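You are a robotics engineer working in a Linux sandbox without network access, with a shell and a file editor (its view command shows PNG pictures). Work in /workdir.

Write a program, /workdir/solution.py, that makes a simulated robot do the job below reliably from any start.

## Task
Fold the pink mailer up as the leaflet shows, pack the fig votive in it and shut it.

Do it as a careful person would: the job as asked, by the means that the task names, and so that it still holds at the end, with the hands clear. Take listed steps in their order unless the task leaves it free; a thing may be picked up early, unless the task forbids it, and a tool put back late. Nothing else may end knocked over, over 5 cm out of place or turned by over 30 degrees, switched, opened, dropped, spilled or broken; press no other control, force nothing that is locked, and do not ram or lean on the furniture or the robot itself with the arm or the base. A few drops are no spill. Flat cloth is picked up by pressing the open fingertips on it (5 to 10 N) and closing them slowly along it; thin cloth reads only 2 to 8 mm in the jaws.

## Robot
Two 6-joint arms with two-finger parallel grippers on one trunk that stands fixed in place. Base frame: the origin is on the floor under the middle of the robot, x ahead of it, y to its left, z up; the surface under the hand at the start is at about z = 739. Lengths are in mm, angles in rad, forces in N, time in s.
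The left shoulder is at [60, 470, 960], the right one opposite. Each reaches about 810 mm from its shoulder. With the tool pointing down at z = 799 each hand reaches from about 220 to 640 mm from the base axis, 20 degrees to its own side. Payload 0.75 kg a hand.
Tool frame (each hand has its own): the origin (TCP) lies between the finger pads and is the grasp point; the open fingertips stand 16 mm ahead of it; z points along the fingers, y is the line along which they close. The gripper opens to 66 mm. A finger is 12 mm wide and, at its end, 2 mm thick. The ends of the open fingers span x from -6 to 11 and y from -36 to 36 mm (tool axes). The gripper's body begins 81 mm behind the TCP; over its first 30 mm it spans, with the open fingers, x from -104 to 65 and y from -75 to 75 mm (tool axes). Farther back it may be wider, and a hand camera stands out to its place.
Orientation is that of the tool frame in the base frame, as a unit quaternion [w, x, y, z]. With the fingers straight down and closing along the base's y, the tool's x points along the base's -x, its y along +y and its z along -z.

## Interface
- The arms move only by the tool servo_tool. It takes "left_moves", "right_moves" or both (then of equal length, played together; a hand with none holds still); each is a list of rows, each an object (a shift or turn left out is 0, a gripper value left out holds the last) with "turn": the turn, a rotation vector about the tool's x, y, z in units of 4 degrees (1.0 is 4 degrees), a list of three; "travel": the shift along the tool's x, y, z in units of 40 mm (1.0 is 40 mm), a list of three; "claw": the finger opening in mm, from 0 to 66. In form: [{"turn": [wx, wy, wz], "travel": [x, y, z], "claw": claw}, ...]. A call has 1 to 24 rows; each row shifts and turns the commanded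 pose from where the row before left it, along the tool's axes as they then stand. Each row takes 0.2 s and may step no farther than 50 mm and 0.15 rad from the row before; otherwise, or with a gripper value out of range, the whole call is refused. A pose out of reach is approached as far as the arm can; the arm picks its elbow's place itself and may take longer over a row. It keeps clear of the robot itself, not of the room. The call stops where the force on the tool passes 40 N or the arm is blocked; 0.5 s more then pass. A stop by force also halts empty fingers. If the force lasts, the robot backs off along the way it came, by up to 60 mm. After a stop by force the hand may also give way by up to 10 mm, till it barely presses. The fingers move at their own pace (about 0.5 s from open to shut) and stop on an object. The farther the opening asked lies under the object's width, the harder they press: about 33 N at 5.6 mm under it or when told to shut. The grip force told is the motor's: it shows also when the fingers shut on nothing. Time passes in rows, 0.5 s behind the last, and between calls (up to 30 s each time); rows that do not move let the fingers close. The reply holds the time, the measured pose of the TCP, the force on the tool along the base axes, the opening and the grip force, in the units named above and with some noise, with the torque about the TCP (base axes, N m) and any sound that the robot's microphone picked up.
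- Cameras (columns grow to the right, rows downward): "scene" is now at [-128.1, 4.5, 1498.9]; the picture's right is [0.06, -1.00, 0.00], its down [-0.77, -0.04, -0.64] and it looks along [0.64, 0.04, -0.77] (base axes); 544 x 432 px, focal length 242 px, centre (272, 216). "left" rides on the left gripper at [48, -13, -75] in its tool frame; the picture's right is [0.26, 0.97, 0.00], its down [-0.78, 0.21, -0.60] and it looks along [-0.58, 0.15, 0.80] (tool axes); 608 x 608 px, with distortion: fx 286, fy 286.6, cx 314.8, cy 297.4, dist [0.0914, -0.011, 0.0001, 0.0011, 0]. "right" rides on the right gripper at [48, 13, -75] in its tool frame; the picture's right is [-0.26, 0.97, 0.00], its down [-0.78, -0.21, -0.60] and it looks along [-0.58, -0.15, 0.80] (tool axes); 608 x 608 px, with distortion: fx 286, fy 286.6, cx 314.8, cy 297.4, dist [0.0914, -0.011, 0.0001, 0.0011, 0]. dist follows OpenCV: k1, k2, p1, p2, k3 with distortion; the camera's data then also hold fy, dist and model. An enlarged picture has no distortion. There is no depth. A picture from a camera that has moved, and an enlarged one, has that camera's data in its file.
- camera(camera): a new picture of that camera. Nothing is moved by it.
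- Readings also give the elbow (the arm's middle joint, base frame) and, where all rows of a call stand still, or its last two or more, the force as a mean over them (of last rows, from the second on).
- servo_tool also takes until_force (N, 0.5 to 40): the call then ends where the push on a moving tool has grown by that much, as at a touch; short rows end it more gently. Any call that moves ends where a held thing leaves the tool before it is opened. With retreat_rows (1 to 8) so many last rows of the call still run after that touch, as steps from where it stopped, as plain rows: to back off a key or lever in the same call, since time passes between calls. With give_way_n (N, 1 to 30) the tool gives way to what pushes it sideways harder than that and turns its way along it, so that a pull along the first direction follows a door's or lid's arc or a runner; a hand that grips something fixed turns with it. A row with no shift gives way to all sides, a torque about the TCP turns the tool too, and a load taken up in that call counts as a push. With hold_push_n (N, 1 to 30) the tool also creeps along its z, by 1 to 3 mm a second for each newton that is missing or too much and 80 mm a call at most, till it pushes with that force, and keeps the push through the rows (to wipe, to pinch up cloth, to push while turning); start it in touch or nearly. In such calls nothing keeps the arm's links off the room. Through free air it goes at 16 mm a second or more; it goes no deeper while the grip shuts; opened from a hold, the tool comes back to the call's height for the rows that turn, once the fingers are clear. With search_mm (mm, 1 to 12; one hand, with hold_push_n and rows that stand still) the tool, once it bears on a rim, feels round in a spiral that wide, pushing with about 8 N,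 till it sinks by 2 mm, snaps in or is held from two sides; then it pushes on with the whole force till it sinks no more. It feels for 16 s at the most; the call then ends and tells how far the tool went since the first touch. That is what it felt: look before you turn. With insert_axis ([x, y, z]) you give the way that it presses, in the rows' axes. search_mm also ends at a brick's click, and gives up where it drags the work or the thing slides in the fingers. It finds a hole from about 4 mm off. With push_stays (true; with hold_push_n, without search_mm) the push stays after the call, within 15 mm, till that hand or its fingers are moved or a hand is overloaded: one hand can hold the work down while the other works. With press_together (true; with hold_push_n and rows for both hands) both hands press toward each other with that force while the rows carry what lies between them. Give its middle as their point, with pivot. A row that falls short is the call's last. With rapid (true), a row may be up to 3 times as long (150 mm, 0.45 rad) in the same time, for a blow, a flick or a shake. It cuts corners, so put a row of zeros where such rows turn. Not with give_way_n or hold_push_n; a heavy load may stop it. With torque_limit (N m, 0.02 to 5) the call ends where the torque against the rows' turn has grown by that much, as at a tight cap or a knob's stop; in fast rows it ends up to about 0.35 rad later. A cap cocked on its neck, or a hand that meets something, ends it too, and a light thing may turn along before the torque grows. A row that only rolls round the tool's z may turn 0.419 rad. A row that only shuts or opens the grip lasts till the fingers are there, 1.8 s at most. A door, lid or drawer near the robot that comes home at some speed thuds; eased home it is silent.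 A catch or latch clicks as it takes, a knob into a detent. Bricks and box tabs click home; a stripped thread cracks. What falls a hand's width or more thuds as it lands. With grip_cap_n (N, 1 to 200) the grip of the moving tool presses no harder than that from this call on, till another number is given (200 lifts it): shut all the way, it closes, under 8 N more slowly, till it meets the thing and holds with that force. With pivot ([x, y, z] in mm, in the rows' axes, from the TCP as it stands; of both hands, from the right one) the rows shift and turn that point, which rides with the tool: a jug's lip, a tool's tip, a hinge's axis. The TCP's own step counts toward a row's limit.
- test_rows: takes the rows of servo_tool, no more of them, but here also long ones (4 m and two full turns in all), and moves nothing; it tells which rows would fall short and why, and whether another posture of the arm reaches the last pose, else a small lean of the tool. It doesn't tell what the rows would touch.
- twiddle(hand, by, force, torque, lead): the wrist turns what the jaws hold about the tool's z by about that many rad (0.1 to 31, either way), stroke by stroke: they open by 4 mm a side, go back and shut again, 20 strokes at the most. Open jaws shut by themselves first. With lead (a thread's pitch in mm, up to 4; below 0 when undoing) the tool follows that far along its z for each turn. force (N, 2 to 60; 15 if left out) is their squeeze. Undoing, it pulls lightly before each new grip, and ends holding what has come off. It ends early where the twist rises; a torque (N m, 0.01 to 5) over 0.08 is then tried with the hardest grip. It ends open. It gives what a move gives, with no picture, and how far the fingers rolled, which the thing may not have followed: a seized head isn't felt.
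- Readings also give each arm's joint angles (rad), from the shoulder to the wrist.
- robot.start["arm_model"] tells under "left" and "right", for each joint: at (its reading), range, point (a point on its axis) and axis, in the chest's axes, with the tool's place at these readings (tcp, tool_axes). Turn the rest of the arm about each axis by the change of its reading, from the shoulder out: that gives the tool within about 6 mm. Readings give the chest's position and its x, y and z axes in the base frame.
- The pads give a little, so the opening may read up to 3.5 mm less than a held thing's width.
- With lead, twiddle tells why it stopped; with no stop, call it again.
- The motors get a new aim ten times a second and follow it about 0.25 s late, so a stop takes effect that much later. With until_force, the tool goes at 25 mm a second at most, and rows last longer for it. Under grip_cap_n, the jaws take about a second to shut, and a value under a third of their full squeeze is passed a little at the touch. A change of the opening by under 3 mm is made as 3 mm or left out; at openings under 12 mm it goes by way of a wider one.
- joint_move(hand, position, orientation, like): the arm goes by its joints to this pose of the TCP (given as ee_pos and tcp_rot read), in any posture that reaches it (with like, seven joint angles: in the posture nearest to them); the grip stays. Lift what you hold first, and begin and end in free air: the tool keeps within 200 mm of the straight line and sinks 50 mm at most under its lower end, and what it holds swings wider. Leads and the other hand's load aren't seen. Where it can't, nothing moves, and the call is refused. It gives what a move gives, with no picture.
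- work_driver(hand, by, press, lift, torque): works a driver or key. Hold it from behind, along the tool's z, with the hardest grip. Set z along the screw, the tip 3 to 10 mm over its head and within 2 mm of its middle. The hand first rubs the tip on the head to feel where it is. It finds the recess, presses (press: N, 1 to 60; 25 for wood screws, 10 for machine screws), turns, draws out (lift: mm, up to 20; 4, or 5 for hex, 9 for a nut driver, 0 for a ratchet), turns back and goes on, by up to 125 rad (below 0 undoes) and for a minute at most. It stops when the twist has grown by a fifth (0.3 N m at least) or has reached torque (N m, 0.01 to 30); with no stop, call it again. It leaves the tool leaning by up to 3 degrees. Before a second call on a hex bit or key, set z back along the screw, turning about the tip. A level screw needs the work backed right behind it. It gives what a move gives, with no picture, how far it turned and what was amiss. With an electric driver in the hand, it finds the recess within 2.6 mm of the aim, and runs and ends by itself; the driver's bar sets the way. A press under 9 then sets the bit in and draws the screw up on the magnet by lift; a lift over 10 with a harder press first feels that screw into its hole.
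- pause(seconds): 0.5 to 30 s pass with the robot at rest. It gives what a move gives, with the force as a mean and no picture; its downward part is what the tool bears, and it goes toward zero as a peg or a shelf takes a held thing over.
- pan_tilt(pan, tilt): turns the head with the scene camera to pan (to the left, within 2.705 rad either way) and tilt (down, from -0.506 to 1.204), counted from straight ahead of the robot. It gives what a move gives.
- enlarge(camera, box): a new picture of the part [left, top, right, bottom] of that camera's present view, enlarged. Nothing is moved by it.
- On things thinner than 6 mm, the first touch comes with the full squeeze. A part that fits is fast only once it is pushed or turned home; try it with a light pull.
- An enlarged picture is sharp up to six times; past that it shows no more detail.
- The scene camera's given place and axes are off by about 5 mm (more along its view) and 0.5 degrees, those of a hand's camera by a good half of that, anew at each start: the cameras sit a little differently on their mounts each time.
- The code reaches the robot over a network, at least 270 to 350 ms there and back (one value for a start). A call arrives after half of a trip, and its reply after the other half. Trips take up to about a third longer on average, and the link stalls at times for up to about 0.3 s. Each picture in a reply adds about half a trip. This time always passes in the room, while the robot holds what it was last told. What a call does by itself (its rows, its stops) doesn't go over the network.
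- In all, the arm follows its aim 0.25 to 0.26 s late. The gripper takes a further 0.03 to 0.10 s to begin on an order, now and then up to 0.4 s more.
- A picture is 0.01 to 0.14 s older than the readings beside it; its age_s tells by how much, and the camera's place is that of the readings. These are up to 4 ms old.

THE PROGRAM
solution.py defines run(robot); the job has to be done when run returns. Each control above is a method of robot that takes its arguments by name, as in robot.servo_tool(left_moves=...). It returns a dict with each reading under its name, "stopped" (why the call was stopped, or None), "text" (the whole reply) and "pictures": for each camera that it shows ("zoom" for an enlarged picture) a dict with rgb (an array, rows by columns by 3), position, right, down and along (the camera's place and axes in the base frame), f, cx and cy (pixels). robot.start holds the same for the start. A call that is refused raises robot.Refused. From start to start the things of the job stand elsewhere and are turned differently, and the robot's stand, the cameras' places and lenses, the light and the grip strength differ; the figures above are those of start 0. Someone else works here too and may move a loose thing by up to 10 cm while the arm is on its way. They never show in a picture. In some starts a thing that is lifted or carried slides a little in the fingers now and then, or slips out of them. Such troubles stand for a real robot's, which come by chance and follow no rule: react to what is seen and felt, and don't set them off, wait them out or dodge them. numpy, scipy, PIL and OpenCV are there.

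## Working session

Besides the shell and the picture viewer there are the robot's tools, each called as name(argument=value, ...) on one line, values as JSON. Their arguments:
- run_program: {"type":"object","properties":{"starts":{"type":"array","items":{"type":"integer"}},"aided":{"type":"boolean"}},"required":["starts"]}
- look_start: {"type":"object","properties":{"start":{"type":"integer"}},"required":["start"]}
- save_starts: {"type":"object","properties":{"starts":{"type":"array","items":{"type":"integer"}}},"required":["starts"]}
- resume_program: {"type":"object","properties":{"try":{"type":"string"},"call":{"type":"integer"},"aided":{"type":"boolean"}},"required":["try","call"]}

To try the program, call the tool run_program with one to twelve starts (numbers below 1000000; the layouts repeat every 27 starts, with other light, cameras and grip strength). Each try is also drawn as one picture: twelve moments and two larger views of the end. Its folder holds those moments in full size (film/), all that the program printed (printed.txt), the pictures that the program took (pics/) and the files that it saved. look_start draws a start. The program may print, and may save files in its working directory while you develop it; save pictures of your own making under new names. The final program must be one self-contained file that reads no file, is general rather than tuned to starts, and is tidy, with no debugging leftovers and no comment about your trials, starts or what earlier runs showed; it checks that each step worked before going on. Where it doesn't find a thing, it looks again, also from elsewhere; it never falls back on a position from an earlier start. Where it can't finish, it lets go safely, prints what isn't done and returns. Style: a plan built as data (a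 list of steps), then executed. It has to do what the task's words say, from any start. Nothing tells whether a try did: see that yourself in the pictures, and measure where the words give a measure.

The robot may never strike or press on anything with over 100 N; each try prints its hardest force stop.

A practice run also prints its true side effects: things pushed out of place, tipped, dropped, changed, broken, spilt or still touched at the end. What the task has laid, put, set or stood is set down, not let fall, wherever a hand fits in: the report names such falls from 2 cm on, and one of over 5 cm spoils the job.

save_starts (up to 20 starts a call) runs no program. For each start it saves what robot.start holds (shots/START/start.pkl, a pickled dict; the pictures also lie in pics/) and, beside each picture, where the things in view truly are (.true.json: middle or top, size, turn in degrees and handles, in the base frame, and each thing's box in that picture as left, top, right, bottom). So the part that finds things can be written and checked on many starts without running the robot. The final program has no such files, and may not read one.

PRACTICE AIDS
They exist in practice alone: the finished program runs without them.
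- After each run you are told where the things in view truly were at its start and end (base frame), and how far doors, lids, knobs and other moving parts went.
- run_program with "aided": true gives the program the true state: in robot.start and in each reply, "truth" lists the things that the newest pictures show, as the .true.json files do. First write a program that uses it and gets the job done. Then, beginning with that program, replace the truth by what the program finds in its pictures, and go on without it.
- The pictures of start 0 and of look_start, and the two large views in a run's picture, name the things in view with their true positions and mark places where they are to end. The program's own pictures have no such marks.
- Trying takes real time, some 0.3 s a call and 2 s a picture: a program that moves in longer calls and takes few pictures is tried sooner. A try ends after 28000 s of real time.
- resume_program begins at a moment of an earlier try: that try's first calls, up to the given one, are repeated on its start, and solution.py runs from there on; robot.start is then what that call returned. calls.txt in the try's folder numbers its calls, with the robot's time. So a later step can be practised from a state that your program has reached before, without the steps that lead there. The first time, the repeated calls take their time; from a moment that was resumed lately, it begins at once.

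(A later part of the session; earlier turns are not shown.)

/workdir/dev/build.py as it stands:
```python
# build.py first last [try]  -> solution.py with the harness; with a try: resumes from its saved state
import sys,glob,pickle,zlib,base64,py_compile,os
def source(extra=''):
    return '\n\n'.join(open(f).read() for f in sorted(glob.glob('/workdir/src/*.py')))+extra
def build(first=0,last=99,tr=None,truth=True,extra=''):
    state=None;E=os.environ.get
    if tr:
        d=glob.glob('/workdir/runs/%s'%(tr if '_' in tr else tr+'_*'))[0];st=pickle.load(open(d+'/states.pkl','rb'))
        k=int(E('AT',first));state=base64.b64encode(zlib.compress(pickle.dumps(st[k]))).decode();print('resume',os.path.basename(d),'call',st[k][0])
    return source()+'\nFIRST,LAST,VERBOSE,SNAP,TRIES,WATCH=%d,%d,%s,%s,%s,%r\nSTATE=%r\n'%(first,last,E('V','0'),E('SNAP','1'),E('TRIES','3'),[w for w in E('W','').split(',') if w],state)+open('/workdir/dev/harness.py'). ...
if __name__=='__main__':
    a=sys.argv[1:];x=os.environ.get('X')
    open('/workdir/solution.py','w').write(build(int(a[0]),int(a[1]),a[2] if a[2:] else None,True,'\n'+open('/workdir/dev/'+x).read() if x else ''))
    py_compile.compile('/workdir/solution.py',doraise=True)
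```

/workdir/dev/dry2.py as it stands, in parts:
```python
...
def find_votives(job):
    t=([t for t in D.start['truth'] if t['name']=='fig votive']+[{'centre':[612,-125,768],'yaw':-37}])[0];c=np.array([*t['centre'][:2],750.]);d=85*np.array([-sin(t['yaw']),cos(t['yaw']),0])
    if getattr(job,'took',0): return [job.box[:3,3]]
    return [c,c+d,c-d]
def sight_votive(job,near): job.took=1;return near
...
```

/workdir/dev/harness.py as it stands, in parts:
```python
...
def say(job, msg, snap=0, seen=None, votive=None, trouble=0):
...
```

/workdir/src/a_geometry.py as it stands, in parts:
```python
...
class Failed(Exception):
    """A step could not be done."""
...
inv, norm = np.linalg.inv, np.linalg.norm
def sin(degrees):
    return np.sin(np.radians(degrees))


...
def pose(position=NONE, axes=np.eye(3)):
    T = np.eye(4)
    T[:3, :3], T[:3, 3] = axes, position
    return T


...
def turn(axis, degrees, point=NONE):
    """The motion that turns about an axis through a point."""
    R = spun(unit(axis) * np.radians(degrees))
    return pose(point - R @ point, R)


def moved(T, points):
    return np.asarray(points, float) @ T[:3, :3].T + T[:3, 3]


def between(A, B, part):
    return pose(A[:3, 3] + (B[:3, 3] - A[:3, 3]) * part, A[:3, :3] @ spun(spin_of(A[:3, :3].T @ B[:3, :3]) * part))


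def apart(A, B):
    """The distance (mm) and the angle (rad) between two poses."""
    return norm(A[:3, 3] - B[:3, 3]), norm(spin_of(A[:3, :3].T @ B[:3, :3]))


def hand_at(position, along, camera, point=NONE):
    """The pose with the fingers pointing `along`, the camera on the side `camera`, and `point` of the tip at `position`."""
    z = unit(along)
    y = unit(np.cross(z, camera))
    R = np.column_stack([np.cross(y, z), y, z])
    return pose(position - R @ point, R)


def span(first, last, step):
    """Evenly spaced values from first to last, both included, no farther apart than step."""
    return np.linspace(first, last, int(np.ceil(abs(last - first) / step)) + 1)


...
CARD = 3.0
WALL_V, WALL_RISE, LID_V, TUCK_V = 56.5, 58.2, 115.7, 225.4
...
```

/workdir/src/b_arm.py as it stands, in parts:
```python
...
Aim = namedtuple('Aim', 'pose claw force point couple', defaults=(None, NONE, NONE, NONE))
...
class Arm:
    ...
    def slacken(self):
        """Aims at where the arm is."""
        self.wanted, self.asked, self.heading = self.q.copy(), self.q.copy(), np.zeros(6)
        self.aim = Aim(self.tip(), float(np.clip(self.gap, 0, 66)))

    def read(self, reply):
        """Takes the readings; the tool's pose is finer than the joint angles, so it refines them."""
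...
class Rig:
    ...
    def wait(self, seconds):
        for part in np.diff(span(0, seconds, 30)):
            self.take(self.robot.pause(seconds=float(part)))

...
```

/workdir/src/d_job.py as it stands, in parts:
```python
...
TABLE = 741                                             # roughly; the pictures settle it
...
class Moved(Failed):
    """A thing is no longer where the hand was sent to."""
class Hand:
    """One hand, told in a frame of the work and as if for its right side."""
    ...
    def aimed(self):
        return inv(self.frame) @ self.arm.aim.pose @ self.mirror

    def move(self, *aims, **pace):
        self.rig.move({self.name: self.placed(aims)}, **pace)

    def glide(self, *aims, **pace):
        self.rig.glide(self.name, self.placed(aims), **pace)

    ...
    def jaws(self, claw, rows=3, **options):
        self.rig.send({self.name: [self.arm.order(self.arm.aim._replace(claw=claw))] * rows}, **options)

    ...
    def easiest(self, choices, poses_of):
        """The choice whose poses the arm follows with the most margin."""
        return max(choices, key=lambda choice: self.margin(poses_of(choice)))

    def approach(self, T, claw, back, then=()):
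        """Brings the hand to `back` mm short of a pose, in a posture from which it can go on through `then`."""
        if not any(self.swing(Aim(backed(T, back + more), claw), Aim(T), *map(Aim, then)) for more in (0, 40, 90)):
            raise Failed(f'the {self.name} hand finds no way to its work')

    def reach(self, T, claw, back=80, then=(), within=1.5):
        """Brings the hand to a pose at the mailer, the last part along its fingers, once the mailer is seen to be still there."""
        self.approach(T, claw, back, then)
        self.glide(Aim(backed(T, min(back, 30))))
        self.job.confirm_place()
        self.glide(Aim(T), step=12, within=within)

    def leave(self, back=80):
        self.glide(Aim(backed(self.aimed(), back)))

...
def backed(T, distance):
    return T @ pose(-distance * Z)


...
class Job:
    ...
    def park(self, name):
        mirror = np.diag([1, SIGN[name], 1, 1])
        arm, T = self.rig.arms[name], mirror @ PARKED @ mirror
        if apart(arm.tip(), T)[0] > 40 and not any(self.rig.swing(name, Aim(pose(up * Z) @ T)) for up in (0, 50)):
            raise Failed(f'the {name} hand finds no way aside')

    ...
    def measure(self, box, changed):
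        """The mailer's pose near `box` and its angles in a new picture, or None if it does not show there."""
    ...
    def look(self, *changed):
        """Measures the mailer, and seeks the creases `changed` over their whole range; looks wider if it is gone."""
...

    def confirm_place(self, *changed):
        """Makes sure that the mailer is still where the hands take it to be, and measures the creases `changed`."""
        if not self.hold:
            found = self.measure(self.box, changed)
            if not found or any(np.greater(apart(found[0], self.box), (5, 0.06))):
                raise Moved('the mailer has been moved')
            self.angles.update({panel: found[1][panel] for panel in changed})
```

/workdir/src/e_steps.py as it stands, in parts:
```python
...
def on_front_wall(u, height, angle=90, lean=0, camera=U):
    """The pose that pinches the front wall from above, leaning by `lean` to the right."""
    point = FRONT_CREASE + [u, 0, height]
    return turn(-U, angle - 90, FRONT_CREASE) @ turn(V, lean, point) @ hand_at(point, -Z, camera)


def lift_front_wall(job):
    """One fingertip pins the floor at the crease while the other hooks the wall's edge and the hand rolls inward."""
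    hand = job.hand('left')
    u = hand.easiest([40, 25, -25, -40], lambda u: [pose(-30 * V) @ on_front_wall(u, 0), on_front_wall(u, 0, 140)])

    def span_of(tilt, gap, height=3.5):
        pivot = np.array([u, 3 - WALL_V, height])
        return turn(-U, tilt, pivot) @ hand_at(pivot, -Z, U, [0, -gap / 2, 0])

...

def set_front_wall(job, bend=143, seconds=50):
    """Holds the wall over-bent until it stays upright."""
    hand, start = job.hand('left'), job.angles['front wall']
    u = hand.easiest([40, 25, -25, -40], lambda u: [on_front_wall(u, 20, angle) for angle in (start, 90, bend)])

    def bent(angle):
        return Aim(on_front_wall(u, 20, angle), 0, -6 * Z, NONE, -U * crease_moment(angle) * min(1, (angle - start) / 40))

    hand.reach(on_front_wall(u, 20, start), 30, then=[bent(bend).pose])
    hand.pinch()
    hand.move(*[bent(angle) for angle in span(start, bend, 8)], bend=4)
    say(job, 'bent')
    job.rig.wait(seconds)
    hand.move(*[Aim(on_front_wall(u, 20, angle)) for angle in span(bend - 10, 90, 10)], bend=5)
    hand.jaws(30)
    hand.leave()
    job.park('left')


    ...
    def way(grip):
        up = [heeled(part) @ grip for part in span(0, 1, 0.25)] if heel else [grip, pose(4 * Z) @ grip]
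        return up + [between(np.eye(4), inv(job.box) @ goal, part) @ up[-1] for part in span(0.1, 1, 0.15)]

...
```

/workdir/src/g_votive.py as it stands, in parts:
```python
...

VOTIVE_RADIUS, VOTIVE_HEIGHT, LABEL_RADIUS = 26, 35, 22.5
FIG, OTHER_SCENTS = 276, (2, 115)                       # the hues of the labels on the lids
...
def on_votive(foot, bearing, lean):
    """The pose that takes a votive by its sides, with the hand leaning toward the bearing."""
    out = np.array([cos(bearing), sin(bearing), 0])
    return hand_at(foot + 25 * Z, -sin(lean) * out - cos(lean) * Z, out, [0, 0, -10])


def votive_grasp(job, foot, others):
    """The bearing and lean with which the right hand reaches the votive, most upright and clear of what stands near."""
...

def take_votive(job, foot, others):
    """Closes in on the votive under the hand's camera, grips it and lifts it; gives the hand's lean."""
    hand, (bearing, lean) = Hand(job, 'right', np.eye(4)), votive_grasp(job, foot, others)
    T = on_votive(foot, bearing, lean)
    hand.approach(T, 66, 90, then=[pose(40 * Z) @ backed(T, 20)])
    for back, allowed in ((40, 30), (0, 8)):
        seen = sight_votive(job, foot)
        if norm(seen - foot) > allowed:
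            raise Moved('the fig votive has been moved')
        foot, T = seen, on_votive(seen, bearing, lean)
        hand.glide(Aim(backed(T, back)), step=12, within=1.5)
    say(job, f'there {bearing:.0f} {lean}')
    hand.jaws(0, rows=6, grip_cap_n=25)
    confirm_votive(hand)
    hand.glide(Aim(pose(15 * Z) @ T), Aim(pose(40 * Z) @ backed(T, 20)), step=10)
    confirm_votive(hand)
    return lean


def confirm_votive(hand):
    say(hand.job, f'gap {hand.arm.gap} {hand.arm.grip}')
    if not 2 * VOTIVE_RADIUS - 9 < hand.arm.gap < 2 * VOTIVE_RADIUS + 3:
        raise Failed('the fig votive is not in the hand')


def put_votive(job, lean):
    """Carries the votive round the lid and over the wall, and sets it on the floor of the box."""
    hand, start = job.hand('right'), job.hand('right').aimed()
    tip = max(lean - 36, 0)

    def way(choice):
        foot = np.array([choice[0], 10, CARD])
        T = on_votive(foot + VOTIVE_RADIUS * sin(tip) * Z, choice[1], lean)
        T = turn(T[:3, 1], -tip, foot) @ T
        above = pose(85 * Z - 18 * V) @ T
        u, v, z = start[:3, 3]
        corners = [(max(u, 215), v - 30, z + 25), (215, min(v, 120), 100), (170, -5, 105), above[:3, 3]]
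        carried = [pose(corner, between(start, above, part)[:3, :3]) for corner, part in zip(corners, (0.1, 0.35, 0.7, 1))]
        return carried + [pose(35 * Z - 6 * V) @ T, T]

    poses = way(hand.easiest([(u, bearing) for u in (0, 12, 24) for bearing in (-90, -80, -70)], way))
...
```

resume_program(try="059_start2", call=113, aided=true)

```text
start 2: the program ran to its end; ended at 348 s after 66 calls; force stops 0; side effects: none; picture: runs/065_start2/film.png
truly, at the start (base frame, mm): pink mailer middle [322.0, 124.0, 742.0], turned -45.0 degrees; fig votive middle [546.0, -90.0, 768.0], turned -23.0 degrees; pink mailer inside top [325.0, 127.0, 744.0], turned -45.0 degrees; pink mailer back wall middle [383.0, 185.0, 743.0], turned to 0.2 degrees (shut 90.0, open 0.0); grey silicone mat middle [411.0, 195.0, 741.0], turned -135.0 degrees; pink mailer left back ear middle [304.0, 261.0, 743.0], turned to -0.0 degrees (shut 90.0, open 0.0); pink mailer lid middle [442.0, 244.0, 743.0], turned to 0.1 degrees (shut 90.0, open 0.0); pink mailer left lid wing middle [373.0, 315.0, 743.0], turned to 0.0 degrees (shut 90.0, open 0.0); pink mailer left outer wall middle [238.0, 207.0, 742.0], turned to -0.0 degrees (shut 90.0, open 0.0); pink mailer right back ear middle [459.0, 106.0, 743.0], turned to -0.0 degrees (shut 90.0, open 0.0); pink mailer left wall top middle [215.0, 230.0, 742.0], turned to -0.0 degrees (shut 90.0, open 0.0); pink mailer right lid wing middle [513.0, 175.0, 743.0], turned to 0.0 degrees (shut 90.0, open 0.0); pink mailer right outer wall middle [405.0, 40.0, 742.0], turned to -0.0 degrees (shut 90.0, open 0.0); pink mailer tuck flap middle [499.0, 301.0, 744.0], turned to -0.0 degrees (shut 90.0, open 0.0);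 pink mailer front wall middle [261.0, 63.0, 742.0], turned to 0.0 degrees (shut 90.0, open 0.0); pink mailer left inner wall middle [192.0, 253.0, 742.0], turned to -0.0 degrees (shut 90.0, open 0.0)
truly, at the end (base frame, mm): pink mailer middle [331.0, 127.0, 742.0], turned -46.0 degrees; fig votive middle [546.0, -90.0, 768.0], turned -23.0 degrees; pink mailer inside top [334.0, 130.0, 744.0], turned -46.0 degrees; stencil wallet middle [457.0, 605.0, 907.0], turned -135.0 degrees; pink mailer left lid wing middle [384.0, 317.0, 744.0], turned to 0.1 degrees (shut 90.0, open 0.0); pink mailer left back ear middle [314.0, 265.0, 743.0], turned to 0.1 degrees (shut 90.0, open 0.0); baking paper roll middle [404.0, 679.0, 887.0], turned -135.0 degrees; cling film box middle [360.0, 706.0, 932.0], turned -135.0 degrees; pink mailer lid middle [453.0, 246.0, 743.0], turned to 0.1 degrees (shut 90.0, open 0.0); pink mailer left inner wall middle [203.0, 258.0, 743.0], turned to -0.0 degrees (shut 90.0, open 0.0); pink mailer left wall top middle [225.0, 235.0, 743.0], turned to -0.0 degrees (shut 90.0, open 0.0); pink mailer left outer wall middle [248.0, 211.0, 743.0], turned to 0.5 degrees (shut 90.0, open 0.0); pink mailer tuck flap middle [510.0, 303.0, 744.0], turned to -0.1 degrees (shut 90.0, open 0.0); pink mailer back wall middle [392.0, 187.0, 743.0], turned to 0.3 degrees (shut 90.0, open 0.0); grey silicone mat middle [411.0, 195.0, 741.0], turned -135.0 degrees; olive craft mat middle [539.0, 458.0, 740.0], turned -135.0 degrees
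truly, parts that move: pink mailer back wall turns from 90 (shut) to 0 (open) degrees: 0.2 at the start, 0.2 to 1.6 on the way, 0.3 at the end; pink mailer left back ear turns from 90 (shut) to 0 (open) degrees: -0 at the start, -0 to 0.1 on the way, 0.1 at the end; pink mailer lid turns from 90 (shut) to 0 (open) degrees: 0.1 at the start, -0 to 0.4 on the way, 0.1 at the end; pink mailer left lid wing turns from 90 (shut) to 0 (open) degrees: 0 at the start, 0 to 0.1 on the way, 0.1 at the end; pink mailer left outer wall turns from 90 (shut) to 0 (open) degrees: -0 at the start, -0 to 1 on the way, 0.5 at the end; pink mailer right back ear turns from 90 (shut) to 0 (open) degrees: -0 at the start, -0 to 0.1 on the way, 0.1 at the end; pink mailer left wall top turns from 90 (shut) to 0 (open) degrees: -0 at the start, -0 to -0 on the way, -0 at the end; pink mailer right lid wing turns from 90 (shut) to 0 (open) degrees: 0 at the start, 0 to 0 on the way, 0 at the end
== 5 lift the front wall (113, 200s)
  stroked 12 box 0,0,0 0/0 fig 310,7,27/0 f=15 |l 40,-83,10 e0,-1,1 r0,0,0 F11,-3,16 g61 
  stroked 24 box 0,0,0 0/0 f=26 |l 40,-83,16 e0,-3,1 r0,0,0 F8,-2,23 g56 
  rests 10 box 0,1,0 0/0 f=11 |l 39,-89,3 e-1,-2,0 r0,0,0 F-8,1,8 g66 
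  stroked 12 box 0,1,0 0/0 f=25 |l 39,-83,9 e-1,-2,0 r0,0,0 F7,-3,12 g56 
  stroked 24 box 0,1,0 0/0 f=37 Lfe=-4 |l 39,-81,15 e-1,-2,0 r0,0,0 F5,-3,16 g55 
  stroked 36 box 0,1,0 0/0 f=48 Lfe=-5 |l 40,-77,20 e0,-1,0 r1,-1,0 F0,-2,18 g55 
  stroked 48 box 0,1,0 0/0 f=58 Lfe=-8 |l 41,-73,24 e1,-1,0 r2,-1,0 F-9,-2,23 g55 
TROUBLE the mailer has been moved ['lift_front_wall:972']
  TROUBLE the mailer has been moved box 2,6,0 -1/0 f=30 Lfe=1 |l 40,-83,3 e0,4,-1 r0,0,0 F-6,5,7 g66 
  stroked 12 box 0,-1,0 0/0 f=46 Lfe=-5 |l 40,-77,8 e0,2,0 r0,0,0 F8,0,14 g49 
  stroked 24 box 0,-1,0 0/0 f=59 Lfe=-9 |l 41,-75,13 e1,2,-1 r0,0,0 F4,1,20 g47 
  stroked 36 box 1,0,0 0/0 f=70 Lfe=0 |l 41,-74,18 e1,0,-1 r0,-1,0 F-7,-2,18 g45 
  stroked 48 box 1,0,0 0/0 f=82 |l 42,-71,21 e2,0,-2 r1,-1,0 F-13,-1,23 g44 
  rests 49 box 1,0,0 0/0 f=49 Lfe=3 |l 41,-88,3 e1,-1,0 r0,0,0 F-7,2,7 g66 
   [169 stop: row 4 (left hand): the held thing left the tool; the commanded p]
   [171 stop: row 3 (left hand): the held thing left the tool; the commanded p]
  wedged box 1,0,0 0/0 f=86 |l 40,-57,3 e0,-1,0 r0,0,0 F8,-3,2 g3 
  end box 0,0,0 0/0
```

```bash
cd /workdir; python - <<'E'
s=open('src/e_steps.py').read()
a=s.index("def lift_front_wall(job):"); b=s.index("def set_front_wall(")
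new='''def astride(u, tilt, gap, height=3.5):
    """The pose with the inner fingertip on the floor at the front crease, and the hand rolled inward about it."""
    pivot = np.array([u, 3 - WALL_V, height])
    return turn(-U, tilt, pivot) @ hand_at(pivot, -Z, U, [0, -gap / 2, 0])


def pinning(u, tilt, gap, claw, press):
    return Aim(astride(u, tilt, gap), claw, -press * Z, -gap / 2 * V)


def hook_front_wall(job, u):
    """One fingertip pins the floor while the other hooks the wall's edge and the hand rolls inward.

    A wall that lies flat offers little edge to hook, so it is lifted only a short way."""
    hand, rest = job.hand('left'), job.angles['front wall']
    gap = np.interp(rest, [5, 25], [57, 52])
    most, press, squeeze = (24, 20, 10) if rest < 6 else (48, 16, 7)
    hand.move(Aim(astride(u, -2, 66, 4.5)), pinning(u, -2, 66, 66, press), step=3)
    hand.jaws(0, rows=6, grip_cap_n=squeeze)
    hand.move(*[pinning(u, tilt, gap + 3, 0, press) for tilt in (-1.6, -1.2, -0.5)], rest=0)
    for tilt in range(12, most + 1, 12):
        hand.move(*[pinning(u, part, gap, 0, press) for part in span(tilt - 12, tilt, 6)], bend=1.5, rest=0)
        say(job, f'stroked {tilt}')
        if hand.arm.gap < 35:
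            break
    else:
        job.rig.wait(6)
        hand.move(pinning(u, 0.75 * tilt, gap, 0, 12), rest=0)
    hand.move(pinning(u, 0.75 * tilt, 66, 66, 7), step=3)
    hand.move(*[pinning(u, part, 66, 66, 4) for part in span(0.6 * tilt, 0, 6)], bend=4, rest=0)
    hand.glide(Aim(astride(u, -2, 66, 10)), step=3)


def lift_front_wall(job):
    """Hooks the wall up until it rests well above the table, then wedges it upright between the fingers."""
    hand = job.hand('left')
    u = hand.easiest([40, 25, -25, -40], lambda u: [pose(-30 * V) @ on_front_wall(u, 0), on_front_wall(u, 0, 140)])
    hand.reach(astride(u, -2, 66, 10), 66, then=[astride(u, 50, 57)], within=1)
    for strokes_left in reversed(range(7)):
        if job.angles['front wall'] > 36:
            break
        if not strokes_left:
            raise Failed('the front wall does not stay up')
        hook_front_wall(job, u)
        job.box, job.angles = job.confirm_place('front wall', within=15)
        say(job, 'rests %.0f' % job.angles['front wall'])
        hand = job.hand('left')
        hand.glide(Aim(astride(u, -2, 66, 10)), within=1)
    hand.move(Aim(astride(u, -2, 66, 4.5)), pinning(u, -2, 66, 66, 13), step=3)
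    for gap in (44, 36, 28, 20, 12, 4):
        hand.move(pinning(u, 2, gap, gap - 3 if gap > 5 else 0, 13), step=2, grip_cap_n=20 if gap > 30 else 200)
    say(job, 'wedged')
    hand.move(*[pinning(u, tilt, 4, 0, 5) for tilt in [*span(5, 42, 8), *span(34, 0, 8)]], bend=4)
    hand.move(pinning(u, 0, 40, 40, 5), step=4)
    hand.leave()
    job.park('left')


'''
s=s[:a]+new+s[b:]
open('src/e_steps.py','w').write(s)
s=open('src/d_job.py').read()
a=s.index("    def confirm_place(self")
s=s[:a]+'''    def confirm_place(self, *changed, within=5):
        """Makes sure that the mailer is still where the hands take it to be; gives its pose and angles."""
        found = self.measure(self.box, changed)
        if not found or any(np.greater(apart(found[0], self.box), (within, within / 80))):
            raise Moved('the mailer has been moved')
        return found
'''
s=s.replace('''        self.job.confirm_place()
        self.glide(Aim(T), step=12''','''        if not self.job.hold:
            self.job.confirm_place()
        self.glide(Aim(T), step=12''')
open('src/d_job.py','w').write(s)
E
grep -n "confirm_place" src/*.py; V=1 python dev/build.py 15 21 059_start0
```

```text
src/d_job.py:73:            self.job.confirm_place()
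src/d_job.py:214:    def confirm_place(self, *changed, within=5):
src/d_setup.py:79:    job.confirm_place()
src/e_steps.py:56:        job.box, job.angles = job.confirm_place('front wall', within=15)
resume 059_start0 call 335
```

resume_program(try="059_start0", call=335, aided=true)

```text
start 0: the program ran to its end; ended at 1009 s after 122 calls; force stops 0; side effects: none; picture: runs/066_start0/film.png
truly, at the start (base frame, mm): pink mailer middle [392.0, 53.0, 742.0], turned -45.0 degrees; fig votive middle [608.0, -151.0, 768.0], turned 139.0 degrees; pink mailer inside top [395.0, 56.0, 744.0], turned -45.0 degrees; pink mailer left back ear middle [375.0, 191.0, 743.0], turned to -0.0 degrees (shut 90.0, open 0.0); pink mailer left lid wing middle [444.0, 244.0, 743.0], turned to 0.0 degrees (shut 90.0, open 0.0); pink mailer left outer wall middle [309.0, 137.0, 742.0], turned to -0.0 degrees (shut 90.0, open 0.0); pink mailer left wall top middle [286.0, 160.0, 742.0], turned to -0.0 degrees (shut 90.0, open 0.0); pink mailer back wall middle [453.0, 114.0, 743.0], turned to 0.2 degrees (shut 90.0, open 0.0); pink mailer left inner wall middle [263.0, 183.0, 742.0], turned to -0.0 degrees (shut 90.0, open 0.0); grey silicone mat middle [482.0, 125.0, 741.0], turned -135.0 degrees; pink mailer lid middle [513.0, 174.0, 743.0], turned to 0.1 degrees (shut 90.0, open 0.0); pink mailer right front ear middle [410.0, -84.0, 742.0], turned to 0.0 degrees (shut 90.0, open 0.0); pink mailer front wall middle [332.0, -7.0, 742.0], turned to 0.0 degrees (shut 90.0, open 0.0); pink mailer left front ear middle [255.0, 71.0, 742.0], turned to 0.0 degrees (shut 90.0, open 0.0); pink mailer tuck flap middle [570.0, 231.0, 744.0], turned to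 -0.0 degrees (shut 90.0, open 0.0); pink mailer right outer wall middle [476.0, -30.0, 742.0], turned to -0.0 degrees (shut 90.0, open 0.0)
truly, at the end (base frame, mm): pink mailer middle [364.0, -4.0, 742.0], turned -86.0 degrees; pink mailer inside top [368.0, -4.0, 744.0], turned -86.0 degrees; cling film box middle [432.0, 637.0, 930.0], turned -135.0 degrees; baking paper roll middle [476.0, 610.0, 886.0], turned -135.0 degrees; grey woven basket middle [497.0, 649.0, 858.0], turned -135.0 degrees; pink mailer left wall top middle [358.0, 81.0, 802.0], turned to 83.9 degrees (shut 90.0, open 0.0); rose votive middle [537.0, -203.0, 767.0], turned 126.0 degrees; pink mailer right wall top middle [370.0, -89.0, 802.0], turned to 80.5 degrees (shut 90.0, open 0.0); black brush case middle [579.0, 657.0, 892.0], turned -135.0 degrees; pink mailer left outer wall middle [358.0, 84.0, 772.0], turned to 89.6 degrees (shut 90.0, open 0.0); olive craft mat middle [610.0, 387.0, 740.0], turned -135.0 degrees; pink mailer right outer wall middle [371.0, -92.0, 772.0], turned to 89.6 degrees (shut 90.0, open 0.0); pink mailer right front ear middle [339.0, -91.0, 771.0], turned to 89.5 degrees (shut 90.0, open 0.0); pink mailer left back ear middle [389.0, 83.0, 770.0], turned to 89.5 degrees (shut 90.0, open 0.0); pink mailer left inner wall middle [359.0, 77.0, 773.0], turned to 95.4 degrees (shut 90.0, open 0.0); pink mailer left front ear middle [327.0, 79.0, 771.0], turned to 89.5 degrees (shut 90.0, open 0.0)
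truly, parts that move: pink mailer left back ear turns from 90 (shut) to 0 (open) degrees: -0 at the start, -20.4 to 153.9 on the way, 89.5 at the end; pink mailer left lid wing turns from 90 (shut) to 0 (open) degrees: 0 at the start, -13.1 to 167 on the way, 96.6 at the end; pink mailer left outer wall turns from 90 (shut) to 0 (open) degrees: -0 at the start, -0 to 90.5 on the way, 89.6 at the end; pink mailer left wall top turns from 90 (shut) to 0 (open) degrees: -0 at the start, -0 to 98.5 on the way, 83.9 at the end; pink mailer back wall turns from 90 (shut) to 0 (open) degrees: 0.2 at the start, -2.1 to 145 on the way, 91.3 at the end; pink mailer left inner wall turns from 90 (shut) to 0 (open) degrees: -0 at the start, -0 to 110.3 on the way, 95.4 at the end; pink mailer lid turns from 90 (shut) to 0 (open) degrees: 0.1 at the start, -51.6 to 91.1 on the way, 91.1 at the end; pink mailer right front ear turns from 90 (shut) to 0 (open) degrees: 0 at the start, -11.5 to 154.7 on the way, 89.5 at the end
1.4 -3.5]
label [ 606.1 -145.3  782.9] 22.1 608,-144,746 err [ 5.   2.  -5.7]
label [ 609.4 -143.8  780.7] 23.3 607,-145,748 err [ 3.7  1.3 -2.9]
  there -149 24 box 0,0,0 0/0 |r 153,240,23 e0,0,1 r0,0,0 F7,-12,2 g66 
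  gap 48.6 22.5 box 0,0,0 0/0 |r 152,241,23 e0,2,1 r0,0,0 F6,-11,1 g49 
  gap 48.6 22.7 box 0,0,0 0/0 fig 162,222,74/1 |r 157,230,70 e1,-3,-10 r-1,-1,0 F-7,11,-5 g49 
  gap 48.6 23.2 box 0,0,0 0/0 fig 25,-14,108/1 |r 24,-5,105 e0,-1,1 r0,0,0 F10,-5,1 g49 
  down box 0,0,0 0/0 fig 24,7,21/1 |r 23,15,18 e-1,1,-1 r0,0,0 F2,-3,1 g49 
  seen 445 0.97 err 0,1,0 
  seen 445 0.97 err 0,1,0 
  end box 0,-1,0 0/0 fig 23,6,20/0 
== 17 crease the tuck flap (386, 838s)
  seen 445 0.97 err 0,1,0 
  holds box 1,0,0 0/0 |l -51,125,182 e-1,0,-2 r0,0,0 F5,9,-2 g2 
  bent box -1,-1,0 -1/0 lid=-22 tuck=143 Llidw=-12 |l -51,72,147 e0,3,-3 r-2,0,0 F-2,-5,8 g2 
  bent box -1,-1,0 0/0 lid=-24 tuck=70 Llidw=-1 |l -53,76,181 e-2,4,0 r0,0,1 F1,1,-1 g2 
  seen 393 0.97 err 0,1,0 lid+4
  end box 0,-1,0 0/0 
== 18 fold the right wing (397, 876s)
  pushed box 0,-3,0 0/0 fig 23,5,20/0 Rlidw=166 |l -51,77,182 e-2,4,1 r0,0,1 F0,1,-2 g2 |r 43,67,122 e0,-1,-1 r0,0,0 F5,-9,3 g0 
  seen 415 0.93 err 0,1,0 
  end box 0,-1,0 0/0 Rlidw=97 
== 19 fold the left wing (407, 902s)
  seen 455 0.89 err -1,1,0 
  seen 455 0.89 err -1,1,0 
  holds box 0,2,0 1/0 fig 23,9,20/0 |r 49,79,183 e-1,0,1 r0,0,0 F-1,3,3 g2 
  pushed box 1,2,0 1/0 Llidw=167 |l -43,69,121 e0,-1,-2 r0,0,0 F-6,-6,3 g0 |r 50,78,182 e0,-1,1 r0,0,0 F0,2,4 g2 
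  seen 507 0.93 err -1,1,0 
  end box 1,-1,0 0/0 Llidw=98 
== 20 draw the lid forward (427, 944s)
  bent box 1,-2,0 0/0 fig 23,5,20/0 lid=14 |r 50,-6,169 e0,1,1 r0,0,0 F-2,3,6 g2 
  seen 460 0.94 err -1,0,0 
  bent box 1,0,0 -1/0 lid=44 tuck=72 |r 50,-51,124 e0,3,3 r1,0,0 F5,-3,9 g2 
  seen 274 0.92 err -1,0,0 
  bent box 0,0,1 0/0 lid=17 tuck=71 |r 50,-6,167 e0,-1,0 r0,0,0 F1,-4,0 g2 
  seen 469 0.97 err -1,1,0 
  seen 535 0.97 err -1,1,0 
  end box 1,-1,0 0/0 
== 21 tuck the lid in (438, 968s)
  seen 529 0.97 err -1,1,0 lid-4
  astride box 1,-1,0 0/0 |l -26,18,165 e0,0,-1 r0,0,0 F-6,-5,2 g62 
  squeezed box 0,-2,0 1/0 lid=22 tuck=114 |l -26,12,148 e0,-1,2 r0,0,0 F4,5,-2 g32 
  in box 0,-1,0 1/0 f=90 lid=71 tuck=116 |l -25,-40,82 e1,-1,2 r0,0,0 F1,0,6 g32 
  off box 0,-2,0 1/0 fig 22,6,20/0 tuck=103 |l -25,-50,97 e1,2,2 r0,0,0 F-4,-3,5 g56 
  home box 0,-2,0 1/0 lid=91 tuck=88 |l -23,-54,67 e3,2,7 r2,-1,0 F-6,-6,16 g55 
  seen 287 0.96 err 0,1,0 
  end box 0,-1,0 0/0
```

```bash
cd /workdir; head -30 runs/066_start0/printed.txt; ls runs/066_start0 runs/066_start0/film
```

```text
== 15 lock the right inner wall (335, 746s)
  seen 525 0.97 err 0,0,0 
  seen 445 0.97 err 0,0,0 
  holds box 2,1,3 0/2 fig 155,235,27/0 f=88 b=90 lid=-28 Lfe=90 Lbe=90 Lo=90 Lt=83 Li=98 Rfe=89 Rbe=90 |l -84,33,29 e1,2,0 r0,0,0 F-3,0,7 g8 
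  seen 448 0.94 err -2,2,1 
   [352 stop: row 14 (right hand): the held thing left the tool; the commanded]
  over box 0,-2,0 -1/0 Ro=90 Rt=99 Ri=59 |l -84,31,29 e0,2,0 r0,0,-1 F-4,-2,1 g8 |r 76,-5,17 e0,3,5 r0,0,0 F9,-5,0 g28 
  squeezed box -1,1,2 -1/1 Rt=76 Ri=105 |l -87,33,29 e-2,4,0 r0,1,0 F-4,-2,2 g8 |r 83,-3,23 e-2,5,11 r1,1,0 F-3,3,-4 g8 
   [356 heard click, click]
  slid box -1,0,0 -1/0 Rt=80 Ri=100 |l -86,32,29 e-1,3,0 r0,1,0 F0,0,-1 g8 |r 84,-4,18 e-1,4,11 r0,1,0 F2,0,13 g9 
  seen 368 0.94 err -1,1,1 
  end box 1,-1,2 -1/1 
== 16 pack the fig votive (360, 792s)
  seen 446 0.96 err 0,0,0 
found 606,-148,748 err [ 3.7 -1.4 -3.5]
label [ 606.1 -145.3  782.9] 22.1 608,-144,746 err [ 5.   2.  -5.7]
label [ 609.4 -143.8  780.7] 23.3 607,-145,748 err [ 3.7  1.3 -2.9]
  there -149 24 box 0,0,0 0/0 |r 153,240,23 e0,0,1 r0,0,0 F7,-12,2 g66 
  gap 48.6 22.5 box 0,0,0 0/0 |r 152,241,23 e0,2,1 r0,0,0 F6,-11,1 g49 
  gap 48.6 22.7 box 0,0,0 0/0 fig 162,222,74/1 |r 157,230,70 e1,-3,-10 r-1,-1,0 F-7,11,-5 g49 
  gap 48.6 23.2 box 0,0,0 0/0 fig 25,-14,108/1 |r 24,-5,105 e0,-1,1 r0,0,0 F10,-5,1 g49 
  down box 0,0,0 0/0 fig 24,7,21/1 |r 23,15,18 e-1,1,-1 r0,0,0 F2,-3,1 g49 
  seen 445 0.97 err 0,1,0 
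  seen 445 0.97 err 0,1,0 
  end box 0,-1,0 0/0 fig 23,6,20/0 
== 17 crease the tuck flap (386, 838s)
  seen 445 0.97 err 0,1,0 
  holds box 1,0,0 0/0 |l -51,125,182 e-1,0,-2 r0,0,0 F5,9,-2 g2 
  bent box -1,-1,0 -1/0 lid=-22 tuck=143 Llidw=-12 |l -51,72,147 e0,3,-3 r-2,0,0 F-2,-5,8 g2 
  bent box -1,-1,0 0/0 lid=-24 tuck=70 Llidw=-1 |l -53,76,181 e-2,4,0 r0,0,1 F1,1,-1 g2 
runs/066_start0:
calls.txt
film
film.png
log.pkl
pics
printed.txt
solution.py
states.pkl

runs/066_start0/film:
00_0s.png
01_45s.png
02_80s.png
03_102s.png
04_147s.png
05_210s.png
06_318s.png
07_479s.png
08_661s.png
09_774s.png
10_907s.png
11_1009s.png
```

View /workdir/runs/066_start0/film.png

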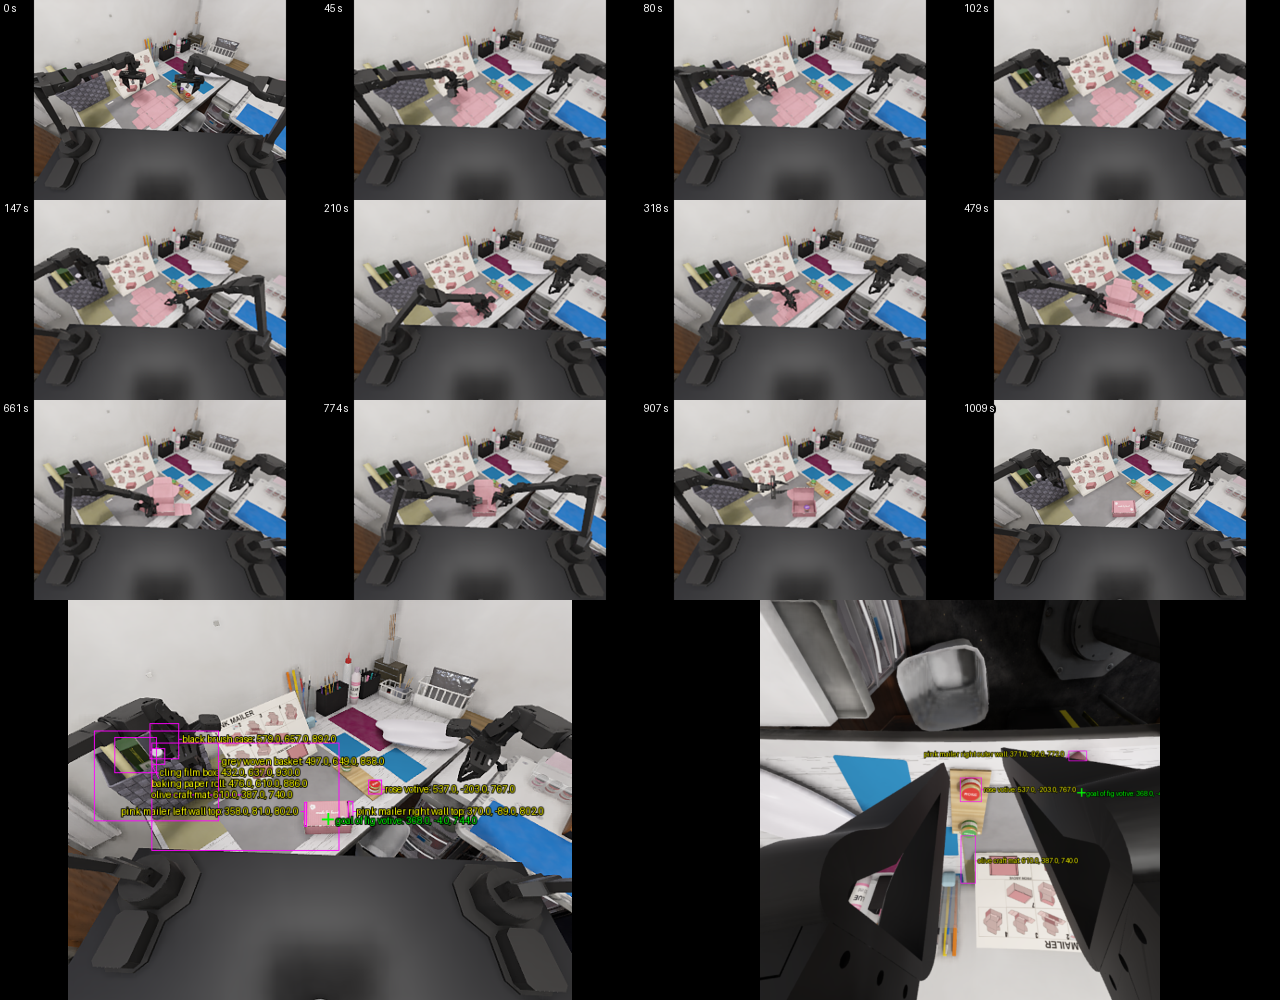

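```bash
cd /workdir; python - <<'E'
s=open('src/g_votive.py').read()
s=s.replace("26, 35, 22.5","26, 35, 21.8")
a=s.index("def take_votive(")
s=s[:a]+'''def take_votive(job, foot, others):
    """Closes in on the votive under the hand's camera and grips it; gives the hand's pose and lean."""
    hand, (bearing, lean) = Hand(job, 'right', np.eye(4)), votive_grasp(job, foot, others)
    T = on_votive(foot, bearing, lean)
    hand.approach(T, 66, 90, then=[pose(40 * Z) @ backed(T, 20)])
    for back, allowed in ((40, 30), (0, 8)):
        seen = sight_votive(job, foot)
        if norm(seen - foot) > allowed:
            raise Moved('the fig votive has been moved')
        foot, T = seen, on_votive(seen, bearing, lean)
        hand.glide(Aim(backed(T, back)), step=12, within=1.5)
    say(job, f'there {bearing:.0f} {lean}')
    hand.jaws(0, rows=6, grip_cap_n=25)
    return T, lean


def holds_votive(hand):
    return 2 * VOTIVE_RADIUS - 9 < hand.arm.gap < 2 * VOTIVE_RADIUS + 3


def carry_votive(hand, *poses, **pace):
    for T in poses:
        if not holds_votive(hand):
            raise Failed('the fig votive is not in the hand')
        hand.glide(Aim(T, 0), **pace)


def stand_votive(hand, T):
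    carry_votive(hand, pose(6 * Z) @ T, step=6, within=1.5)
    hand.move(Aim(T, 0, -3 * Z), step=1.5, rest=2)
    say(hand.job, 'down', snap=1)
    hand.move(Aim(T, 66), rest=3)


def put_votive(job, lean):
    """Lifts the votive, carries it round the lid and over the wall, and sets it on the floor of the box."""
    hand, taken = job.hand('right'), job.hand('right').aimed()
    start, tip = pose(40 * Z) @ backed(taken, 20), max(lean - 36, 0)

    def way(choice):
        foot = np.array([choice[0], 10, CARD])
        T = on_votive(foot + VOTIVE_RADIUS * sin(tip) * Z, choice[1], lean)
        T = turn(T[:3, 1], -tip, foot) @ T
        above = pose(85 * Z - 18 * V) @ T
        u, v, z = start[:3, 3]
        corners = [(max(u, 215), v - 30, z + 25), (215, min(v, 120), 100), (170, -5, 105), above[:3, 3]]
        carried = [pose(corner, between(start, above, part)[:3, :3]) for corner, part in zip(corners, (0.1, 0.35, 0.7, 1))]
        return carried + [pose(35 * Z - 6 * V) @ T, T]

    *corners, above, inside, down = way(hand.easiest([(u, bearing) for u in (0, 12, 24) for bearing in (-90, -80, -70)], way))
    carry_votive(hand, pose(15 * Z) @ taken, start, *corners, step=14, bend=4)
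    job.confirm_place()
    carry_votive(hand, above, inside, step=10, bend=4, within=2)
    stand_votive(hand, down)
    hand.glide(Aim(inside), Aim(above), step=10)
    job.park('right')


def put_votive_back(job, T):
    """Stands a votive that is still in the hand where it was taken."""
    hand = Hand(job, 'right', np.eye(4))
    if holds_votive(hand):
        hand.arm.slacken()
        high = pose([*hand.tip()[:2, 3], TABLE + 260], hand.tip()[:3, :3])
        carry_votive(hand, high, pose([*T[:2, 3] + high[:2, 3], 0] * np.array([0.5, 0.5, 0]) + high[2, 3] * Z, T[:3, :3]), pose(60 * Z) @ backed(T, 30))
        stand_votive(hand, T)


def pack_votive(job):
    def packed(foot):
        return all(abs(moved(inv(job.box), foot)[:2]) < (65, 40))

    foot, *others = find_votives(job)
    say(job, 'found', votive=foot)
    if not packed(foot):
        T, lean = take_votive(job, foot, others)
        try:
            put_votive(job, lean)
        except Failed:
            put_votive_back(job, T)
            raise
        job.look()
        if not packed(find_votives(job)[0]):
            raise Failed('the fig votive is not in the box')
'''
open('src/g_votive.py','w').write(s)
E
cat dev/dry2.py | head -100
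```

```text
# kinematic dry run with clearance checks: dry2.py first last starts...
import sys,pickle,os,json
from build import build
a=sys.argv[1:];x=os.environ.get('X')
exec(build(0,int(a[1]),None,True,'\n'+open('/workdir/dev/'+x).read() if x else ''));DRY=True
exec(open('/workdir/dev/col.py').read())
W0=None
class Dry:
    class Refused(Exception): pass
    def __init__(s,n):
        s.start=pickle.load(open(f'/workdir/shots/{n}/start.pkl','rb'));s.K={h:Linkage(s.start,h) for h in SIGN}
        s.start['truth']=[t for c in('scene','left','right') for t in json.load(open(f'/workdir/shots/{n}/pics/000_{c}.true.json'))['things']]
        s.W=true_state(s.start['truth'])[0]
        s.q={h:np.array(s.start[h+'_joint angles'])[JOINTS] for h in s.K};s.T={h:tool_pose(s.start,h) for h in s.K};s.g={h:66 for h in s.K};s.t=0;s.n=0;s.step='';s.bad={};s.job=None;s.k=0
    def rep(s):
        r={'heard':'click','stopped':None,'text':'','pictures':{},'t':s.t};s.n+=1
        for h in s.K:
            T=s.K[h].forward(s.q[h]);x,y,z,w=Rotation.from_matrix(T[:3,:3]).as_quat()
            r.update({h+'_ee_pos':T[:3,3].tolist(),h+'_tcp_rot':[w,x,y,z],h+'_joint angles':np.insert(s.q[h],2,0).tolist(),h+'_wrist_force':[0,0,0],h+'_finger_gap':max(s.g[h],2),h+'_grasp_force':0})
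        return r
    def note(s,k,d):
        b=s.bad.setdefault(s.step,{});b[k]=min(b.get(k,1e9),d)
    def servo_tool(s,**k):
        n=max(len(k.get(h+'_moves',[])) for h in s.K)
        for i in range(n):
            for h in s.K:
                if h+'_moves' not in k: continue
                row=k[h+'_moves'][i];s.T[h]=s.T[h]@pose(np.array(row['travel'])*40,spun(np.array(row['turn'])*np.radians(4)));s.g[h]=row['claw']
                q,e=s.K[h].inverse(s.T[h],s.q[h])
                if abs(q-s.q[h]).max()>0.4: s.note(h[0]+' jump',-abs(q-s.q[h]).max()*100)
                if abs(q[4])<0.2: s.note(h[0]+' singular',abs(q[4])*100)
                if e>2: s.note(h[0]+' unreachable',-e)
                m=np.minimum(q-s.K[h].range[:,0],s.K[h].range[:,1]-q)
                if m.min()<.08: s.note(h[0]+' limit%d'%m.argmin(),m.min()*100)
                s.q[h]=q
                g=trunk_gap(s.T[h],h)
                if g<8: s.note(h[0]+' cmd trunk',g)
            S=np.outer([-130,-165,-200],Z);g=norm(moved(s.T['left'],S)[:,None]-moved(s.T['right'],S),axis=2).min()
            if g<160: s.note('wrists',g)
            s.t+=.2
        return s.rep()
    def joint_move(s,hand,position,orientation,like):
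        q0,q1=s.q[hand],np.array(like)[JOINTS];arm=s.job.rig.arms[hand] if s.job else None
        if os.environ.get('Q') and s.step and names.index(s.step)>=int(a[0]): print(s.step,hand,q0.round(1),q1.round(1))
        for p in span(0,1,.05):
            q=q0+(q1-q0)*p
            if arm and s.step:
                w=arm.wanted;arm.wanted=q;check(arm,'~');arm.wanted=w
                g=trunk_gap(s.K[hand].forward(q),hand)
                if g<8: s.note(hand[0]+' swing trunk',g)
        s.q[hand]=q1;s.T[hand]=s.K[hand].forward(q1);s.t+=3;return s.rep()
    def pause(s,seconds): s.t+=seconds;return s.rep()
    def __getattr__(s,n): return lambda **k:s.rep()
def fig_of(start):
    return ([t for t in start['truth'] if t['name']=='fig votive']+[{'centre':[612,-125,768],'yaw':-37}])[0]
def scenery(W):
    pts=[(u,287+z*.35,z) for u in range(-135,291,15) for z in range(0,286,15)]
    out={'leaflet':np.array(pts,float),'basket':np.array([(u,405,z) for u in range(-490,-209,20) for z in range(0,241,20)]+[(-210,v,z) for v in range(405,600,20) for z in range(0,241,20)],float)}
    out={k:moved(W,v) for k,v in out.items()};t=fig_of(D.start);F=pose([*t['centre'][:2],741],spun(Z*np.radians(t['yaw'])))
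    out['votives']=moved(F,[(26*cos(a),26*sin(a)+k,z) for a in range(0,360,30) for k in(-85,0,85) for z in(25,44)]+[(u,v,9) for u in range(-50,51,20) for v in range(-140,141,20)])
    return out
_order=Arm.order
def order(arm,aim,q=None):
    out=_order(arm,aim,q);D.k+=1
    if D.k%2==0: check(arm)
    return out
def check(arm,sw=''):
    d=D;job=d.job
    if job is not None and d.step and names.index(d.step)>=int(a[0]):
        H={h:(b.tip(b.wanted),max(b.aim.claw,3)) for h,b in job.rig.arms.items()}
        key=np.r_[H['left'][0][:3].ravel(),H['right'][0][:3].ravel()]
        if abs(key-getattr(order,'key',0)).max()>.03:
            order.key=key
            for k,v in clear(H,job.box,job.angles,swing=sw and arm.hand):
                if 'fing' not in k or k[0]=='L' or os.environ.get('FING') or (sw and k[0]==arm.hand[0]): d.note(sw+k,v)
            for n,p in scenery(d.W).items():
                if n=='votives' and 'votive' in d.step: p=p[(norm(p[:,:2]-fig_of(D.start)['centre'][:2],axis=1)>28)&(p[:,2]>755)]
                for k,v in hand_parts(arm.hand,H[arm.hand][1]).items():
                    g=sd(moved(H[arm.hand][0],v),p)
                    if g<20: d.note(sw+'%s %s/%s'%(arm.hand[0],k,n),g)
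Arm.order=order
_init=Arm.__init__
def init(s,*k): _init(s,*k);s.lag[:]=0;s.lag_doubt[:]=0
Arm.__init__=init;Arm.learn=lambda s,b:None
PLAN=[p._replace(text='%d %s'%(i,p[0])) for i,p in enumerate(PLAN)];names=[p[0] for p in PLAN]
Job.look=lambda s,*k:None;Job.confirm_place=lambda s:None;Hand.confirm_pinch=lambda s:None;confirm_votive=lambda h:None
def find_votives(job):
    t=([t for t in D.start['truth'] if t['name']=='fig votive']+[{'centre':[612,-125,768],'yaw':-37}])[0];c=np.array([*t['centre'][:2],750.]);d=85*np.array([-sin(t['yaw']),cos(t['yaw']),0])
    if getattr(job,'took',0): return [job.box[:3,3]]
    return [c,c+d,c-d]
def sight_votive(job,near): job.took=1;return near
for n in [] if a[2:]==['-'] else a[2:] or [0,1,2,5,7,8]:
    D=Dry(int(n));dev_run(D);print('start',n,D.W[:2,3],D.n,'calls',round(D.t),'s')
    for st,b in D.bad.items():
        if st and names.index(st)>=int(a[0]): print('   ',st+':','; '.join('%s %d'%kv for kv in b.items()))
```

```bash
cd /workdir; python - <<'E'
s=open('src/g_votive.py').read()
a=s.index("    *corners, above, inside, down = way(")
s=s[:a]+'''    *route, above, inside, down = way(hand.easiest([(u, bearing) for u in (0, 12, 24) for bearing in (-90, -80, -70)], way))
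    route = [pose(15 * Z) @ taken, start, *route]
    try:
        carry_votive(hand, *route, step=14, bend=4)
        job.confirm_place()
        route += [above, inside]
        carry_votive(hand, above, inside, step=10, bend=4, within=2)
        stand_votive(hand, down)
    except Failed:
        hand.arm.slacken()
        reached = np.argmin([apart(T, hand.tip())[0] for T in route])
        carry_votive(hand, *route[reached::-1], step=14, bend=4)
        stand_votive(hand, taken)
        raise
    hand.glide(Aim(inside), Aim(above), step=10)
    job.park('right')


def pack_votive(job):
    def packed(foot):
        return all(abs(moved(inv(job.box), foot)[:2]) < (65, 40))

    foot, *others = find_votives(job)
    say(job, 'found', votive=foot)
    if not packed(foot):
        put_votive(job, take_votive(job, foot, others))
        job.look()
        if not packed(find_votives(job)[0]):
            raise Failed('the fig votive is not in the box')
'''
s=s.replace("gives the hand's pose and lean.","gives the hand's lean.").replace("    return T, lean\n","    return lean\n")
s=s.replace('''and sets it on the floor of the box."""''','''and sets it on the floor of the box.

    If that fails while the votive is still in the hand, it is stood back where it was taken."""''')
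open('src/g_votive.py','w').write(s)
s=open('dev/dry2.py').read()
s=s.replace("Job.confirm_place=lambda s:None;Hand.confirm_pinch=lambda s:None;confirm_votive=lambda h:None","Job.confirm_place=lambda s,*k,**w:(s.box,{**s.angles,**{p:40 for p in k}});Hand.confirm_pinch=lambda s,*k:None;holds_votive=lambda h:True")
open('dev/dry2.py','w').write(s)
E
cd dev; time python dry2.py 5 21 0 7 2>&1 | tail -30; cd ..; SNAP=0 TRIES=4 python dev/build.py 0 99
```

```text
  work [350.  17.]
start 0 [392.  53.] 269 calls 551 s
    8 fold the right back ear: r rail/right lid wing 7; Lcam/Rcam 13
    10 fold the left back ear: l rail/left lid wing 7; Lcam/Rcam 12
    14 lock the left inner wall: l rail/left inner wall 5
    15 lock the right inner wall: r rail/right inner wall 5
    21 tuck the lid in: l cam/tuck flap -1; l cam/left lid wing 5; ~l fing-1/tuck flap -8
  work [360.  78.]
start 7 [357. 159.] 269 calls 551 s
    6 set the front wall: l rail/back wall 6
    8 fold the right back ear: Lcam/Rcam 13
    10 fold the left back ear: Lcam/Rcam 13
    14 lock the left inner wall: l rail/left inner wall 5
    15 lock the right inner wall: r rail/right inner wall 5; Lrail/Rrail 14
    16 pack the fig votive: r rail/right lid wing 4; r cam/votives 13
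    21 tuck the lid in: l cam/tuck flap -1; l cam/left lid wing 4; ~l fing-1/tuck flap -9
real	1m58.452s
user	1m56.466s
sys	0m1.957s
```

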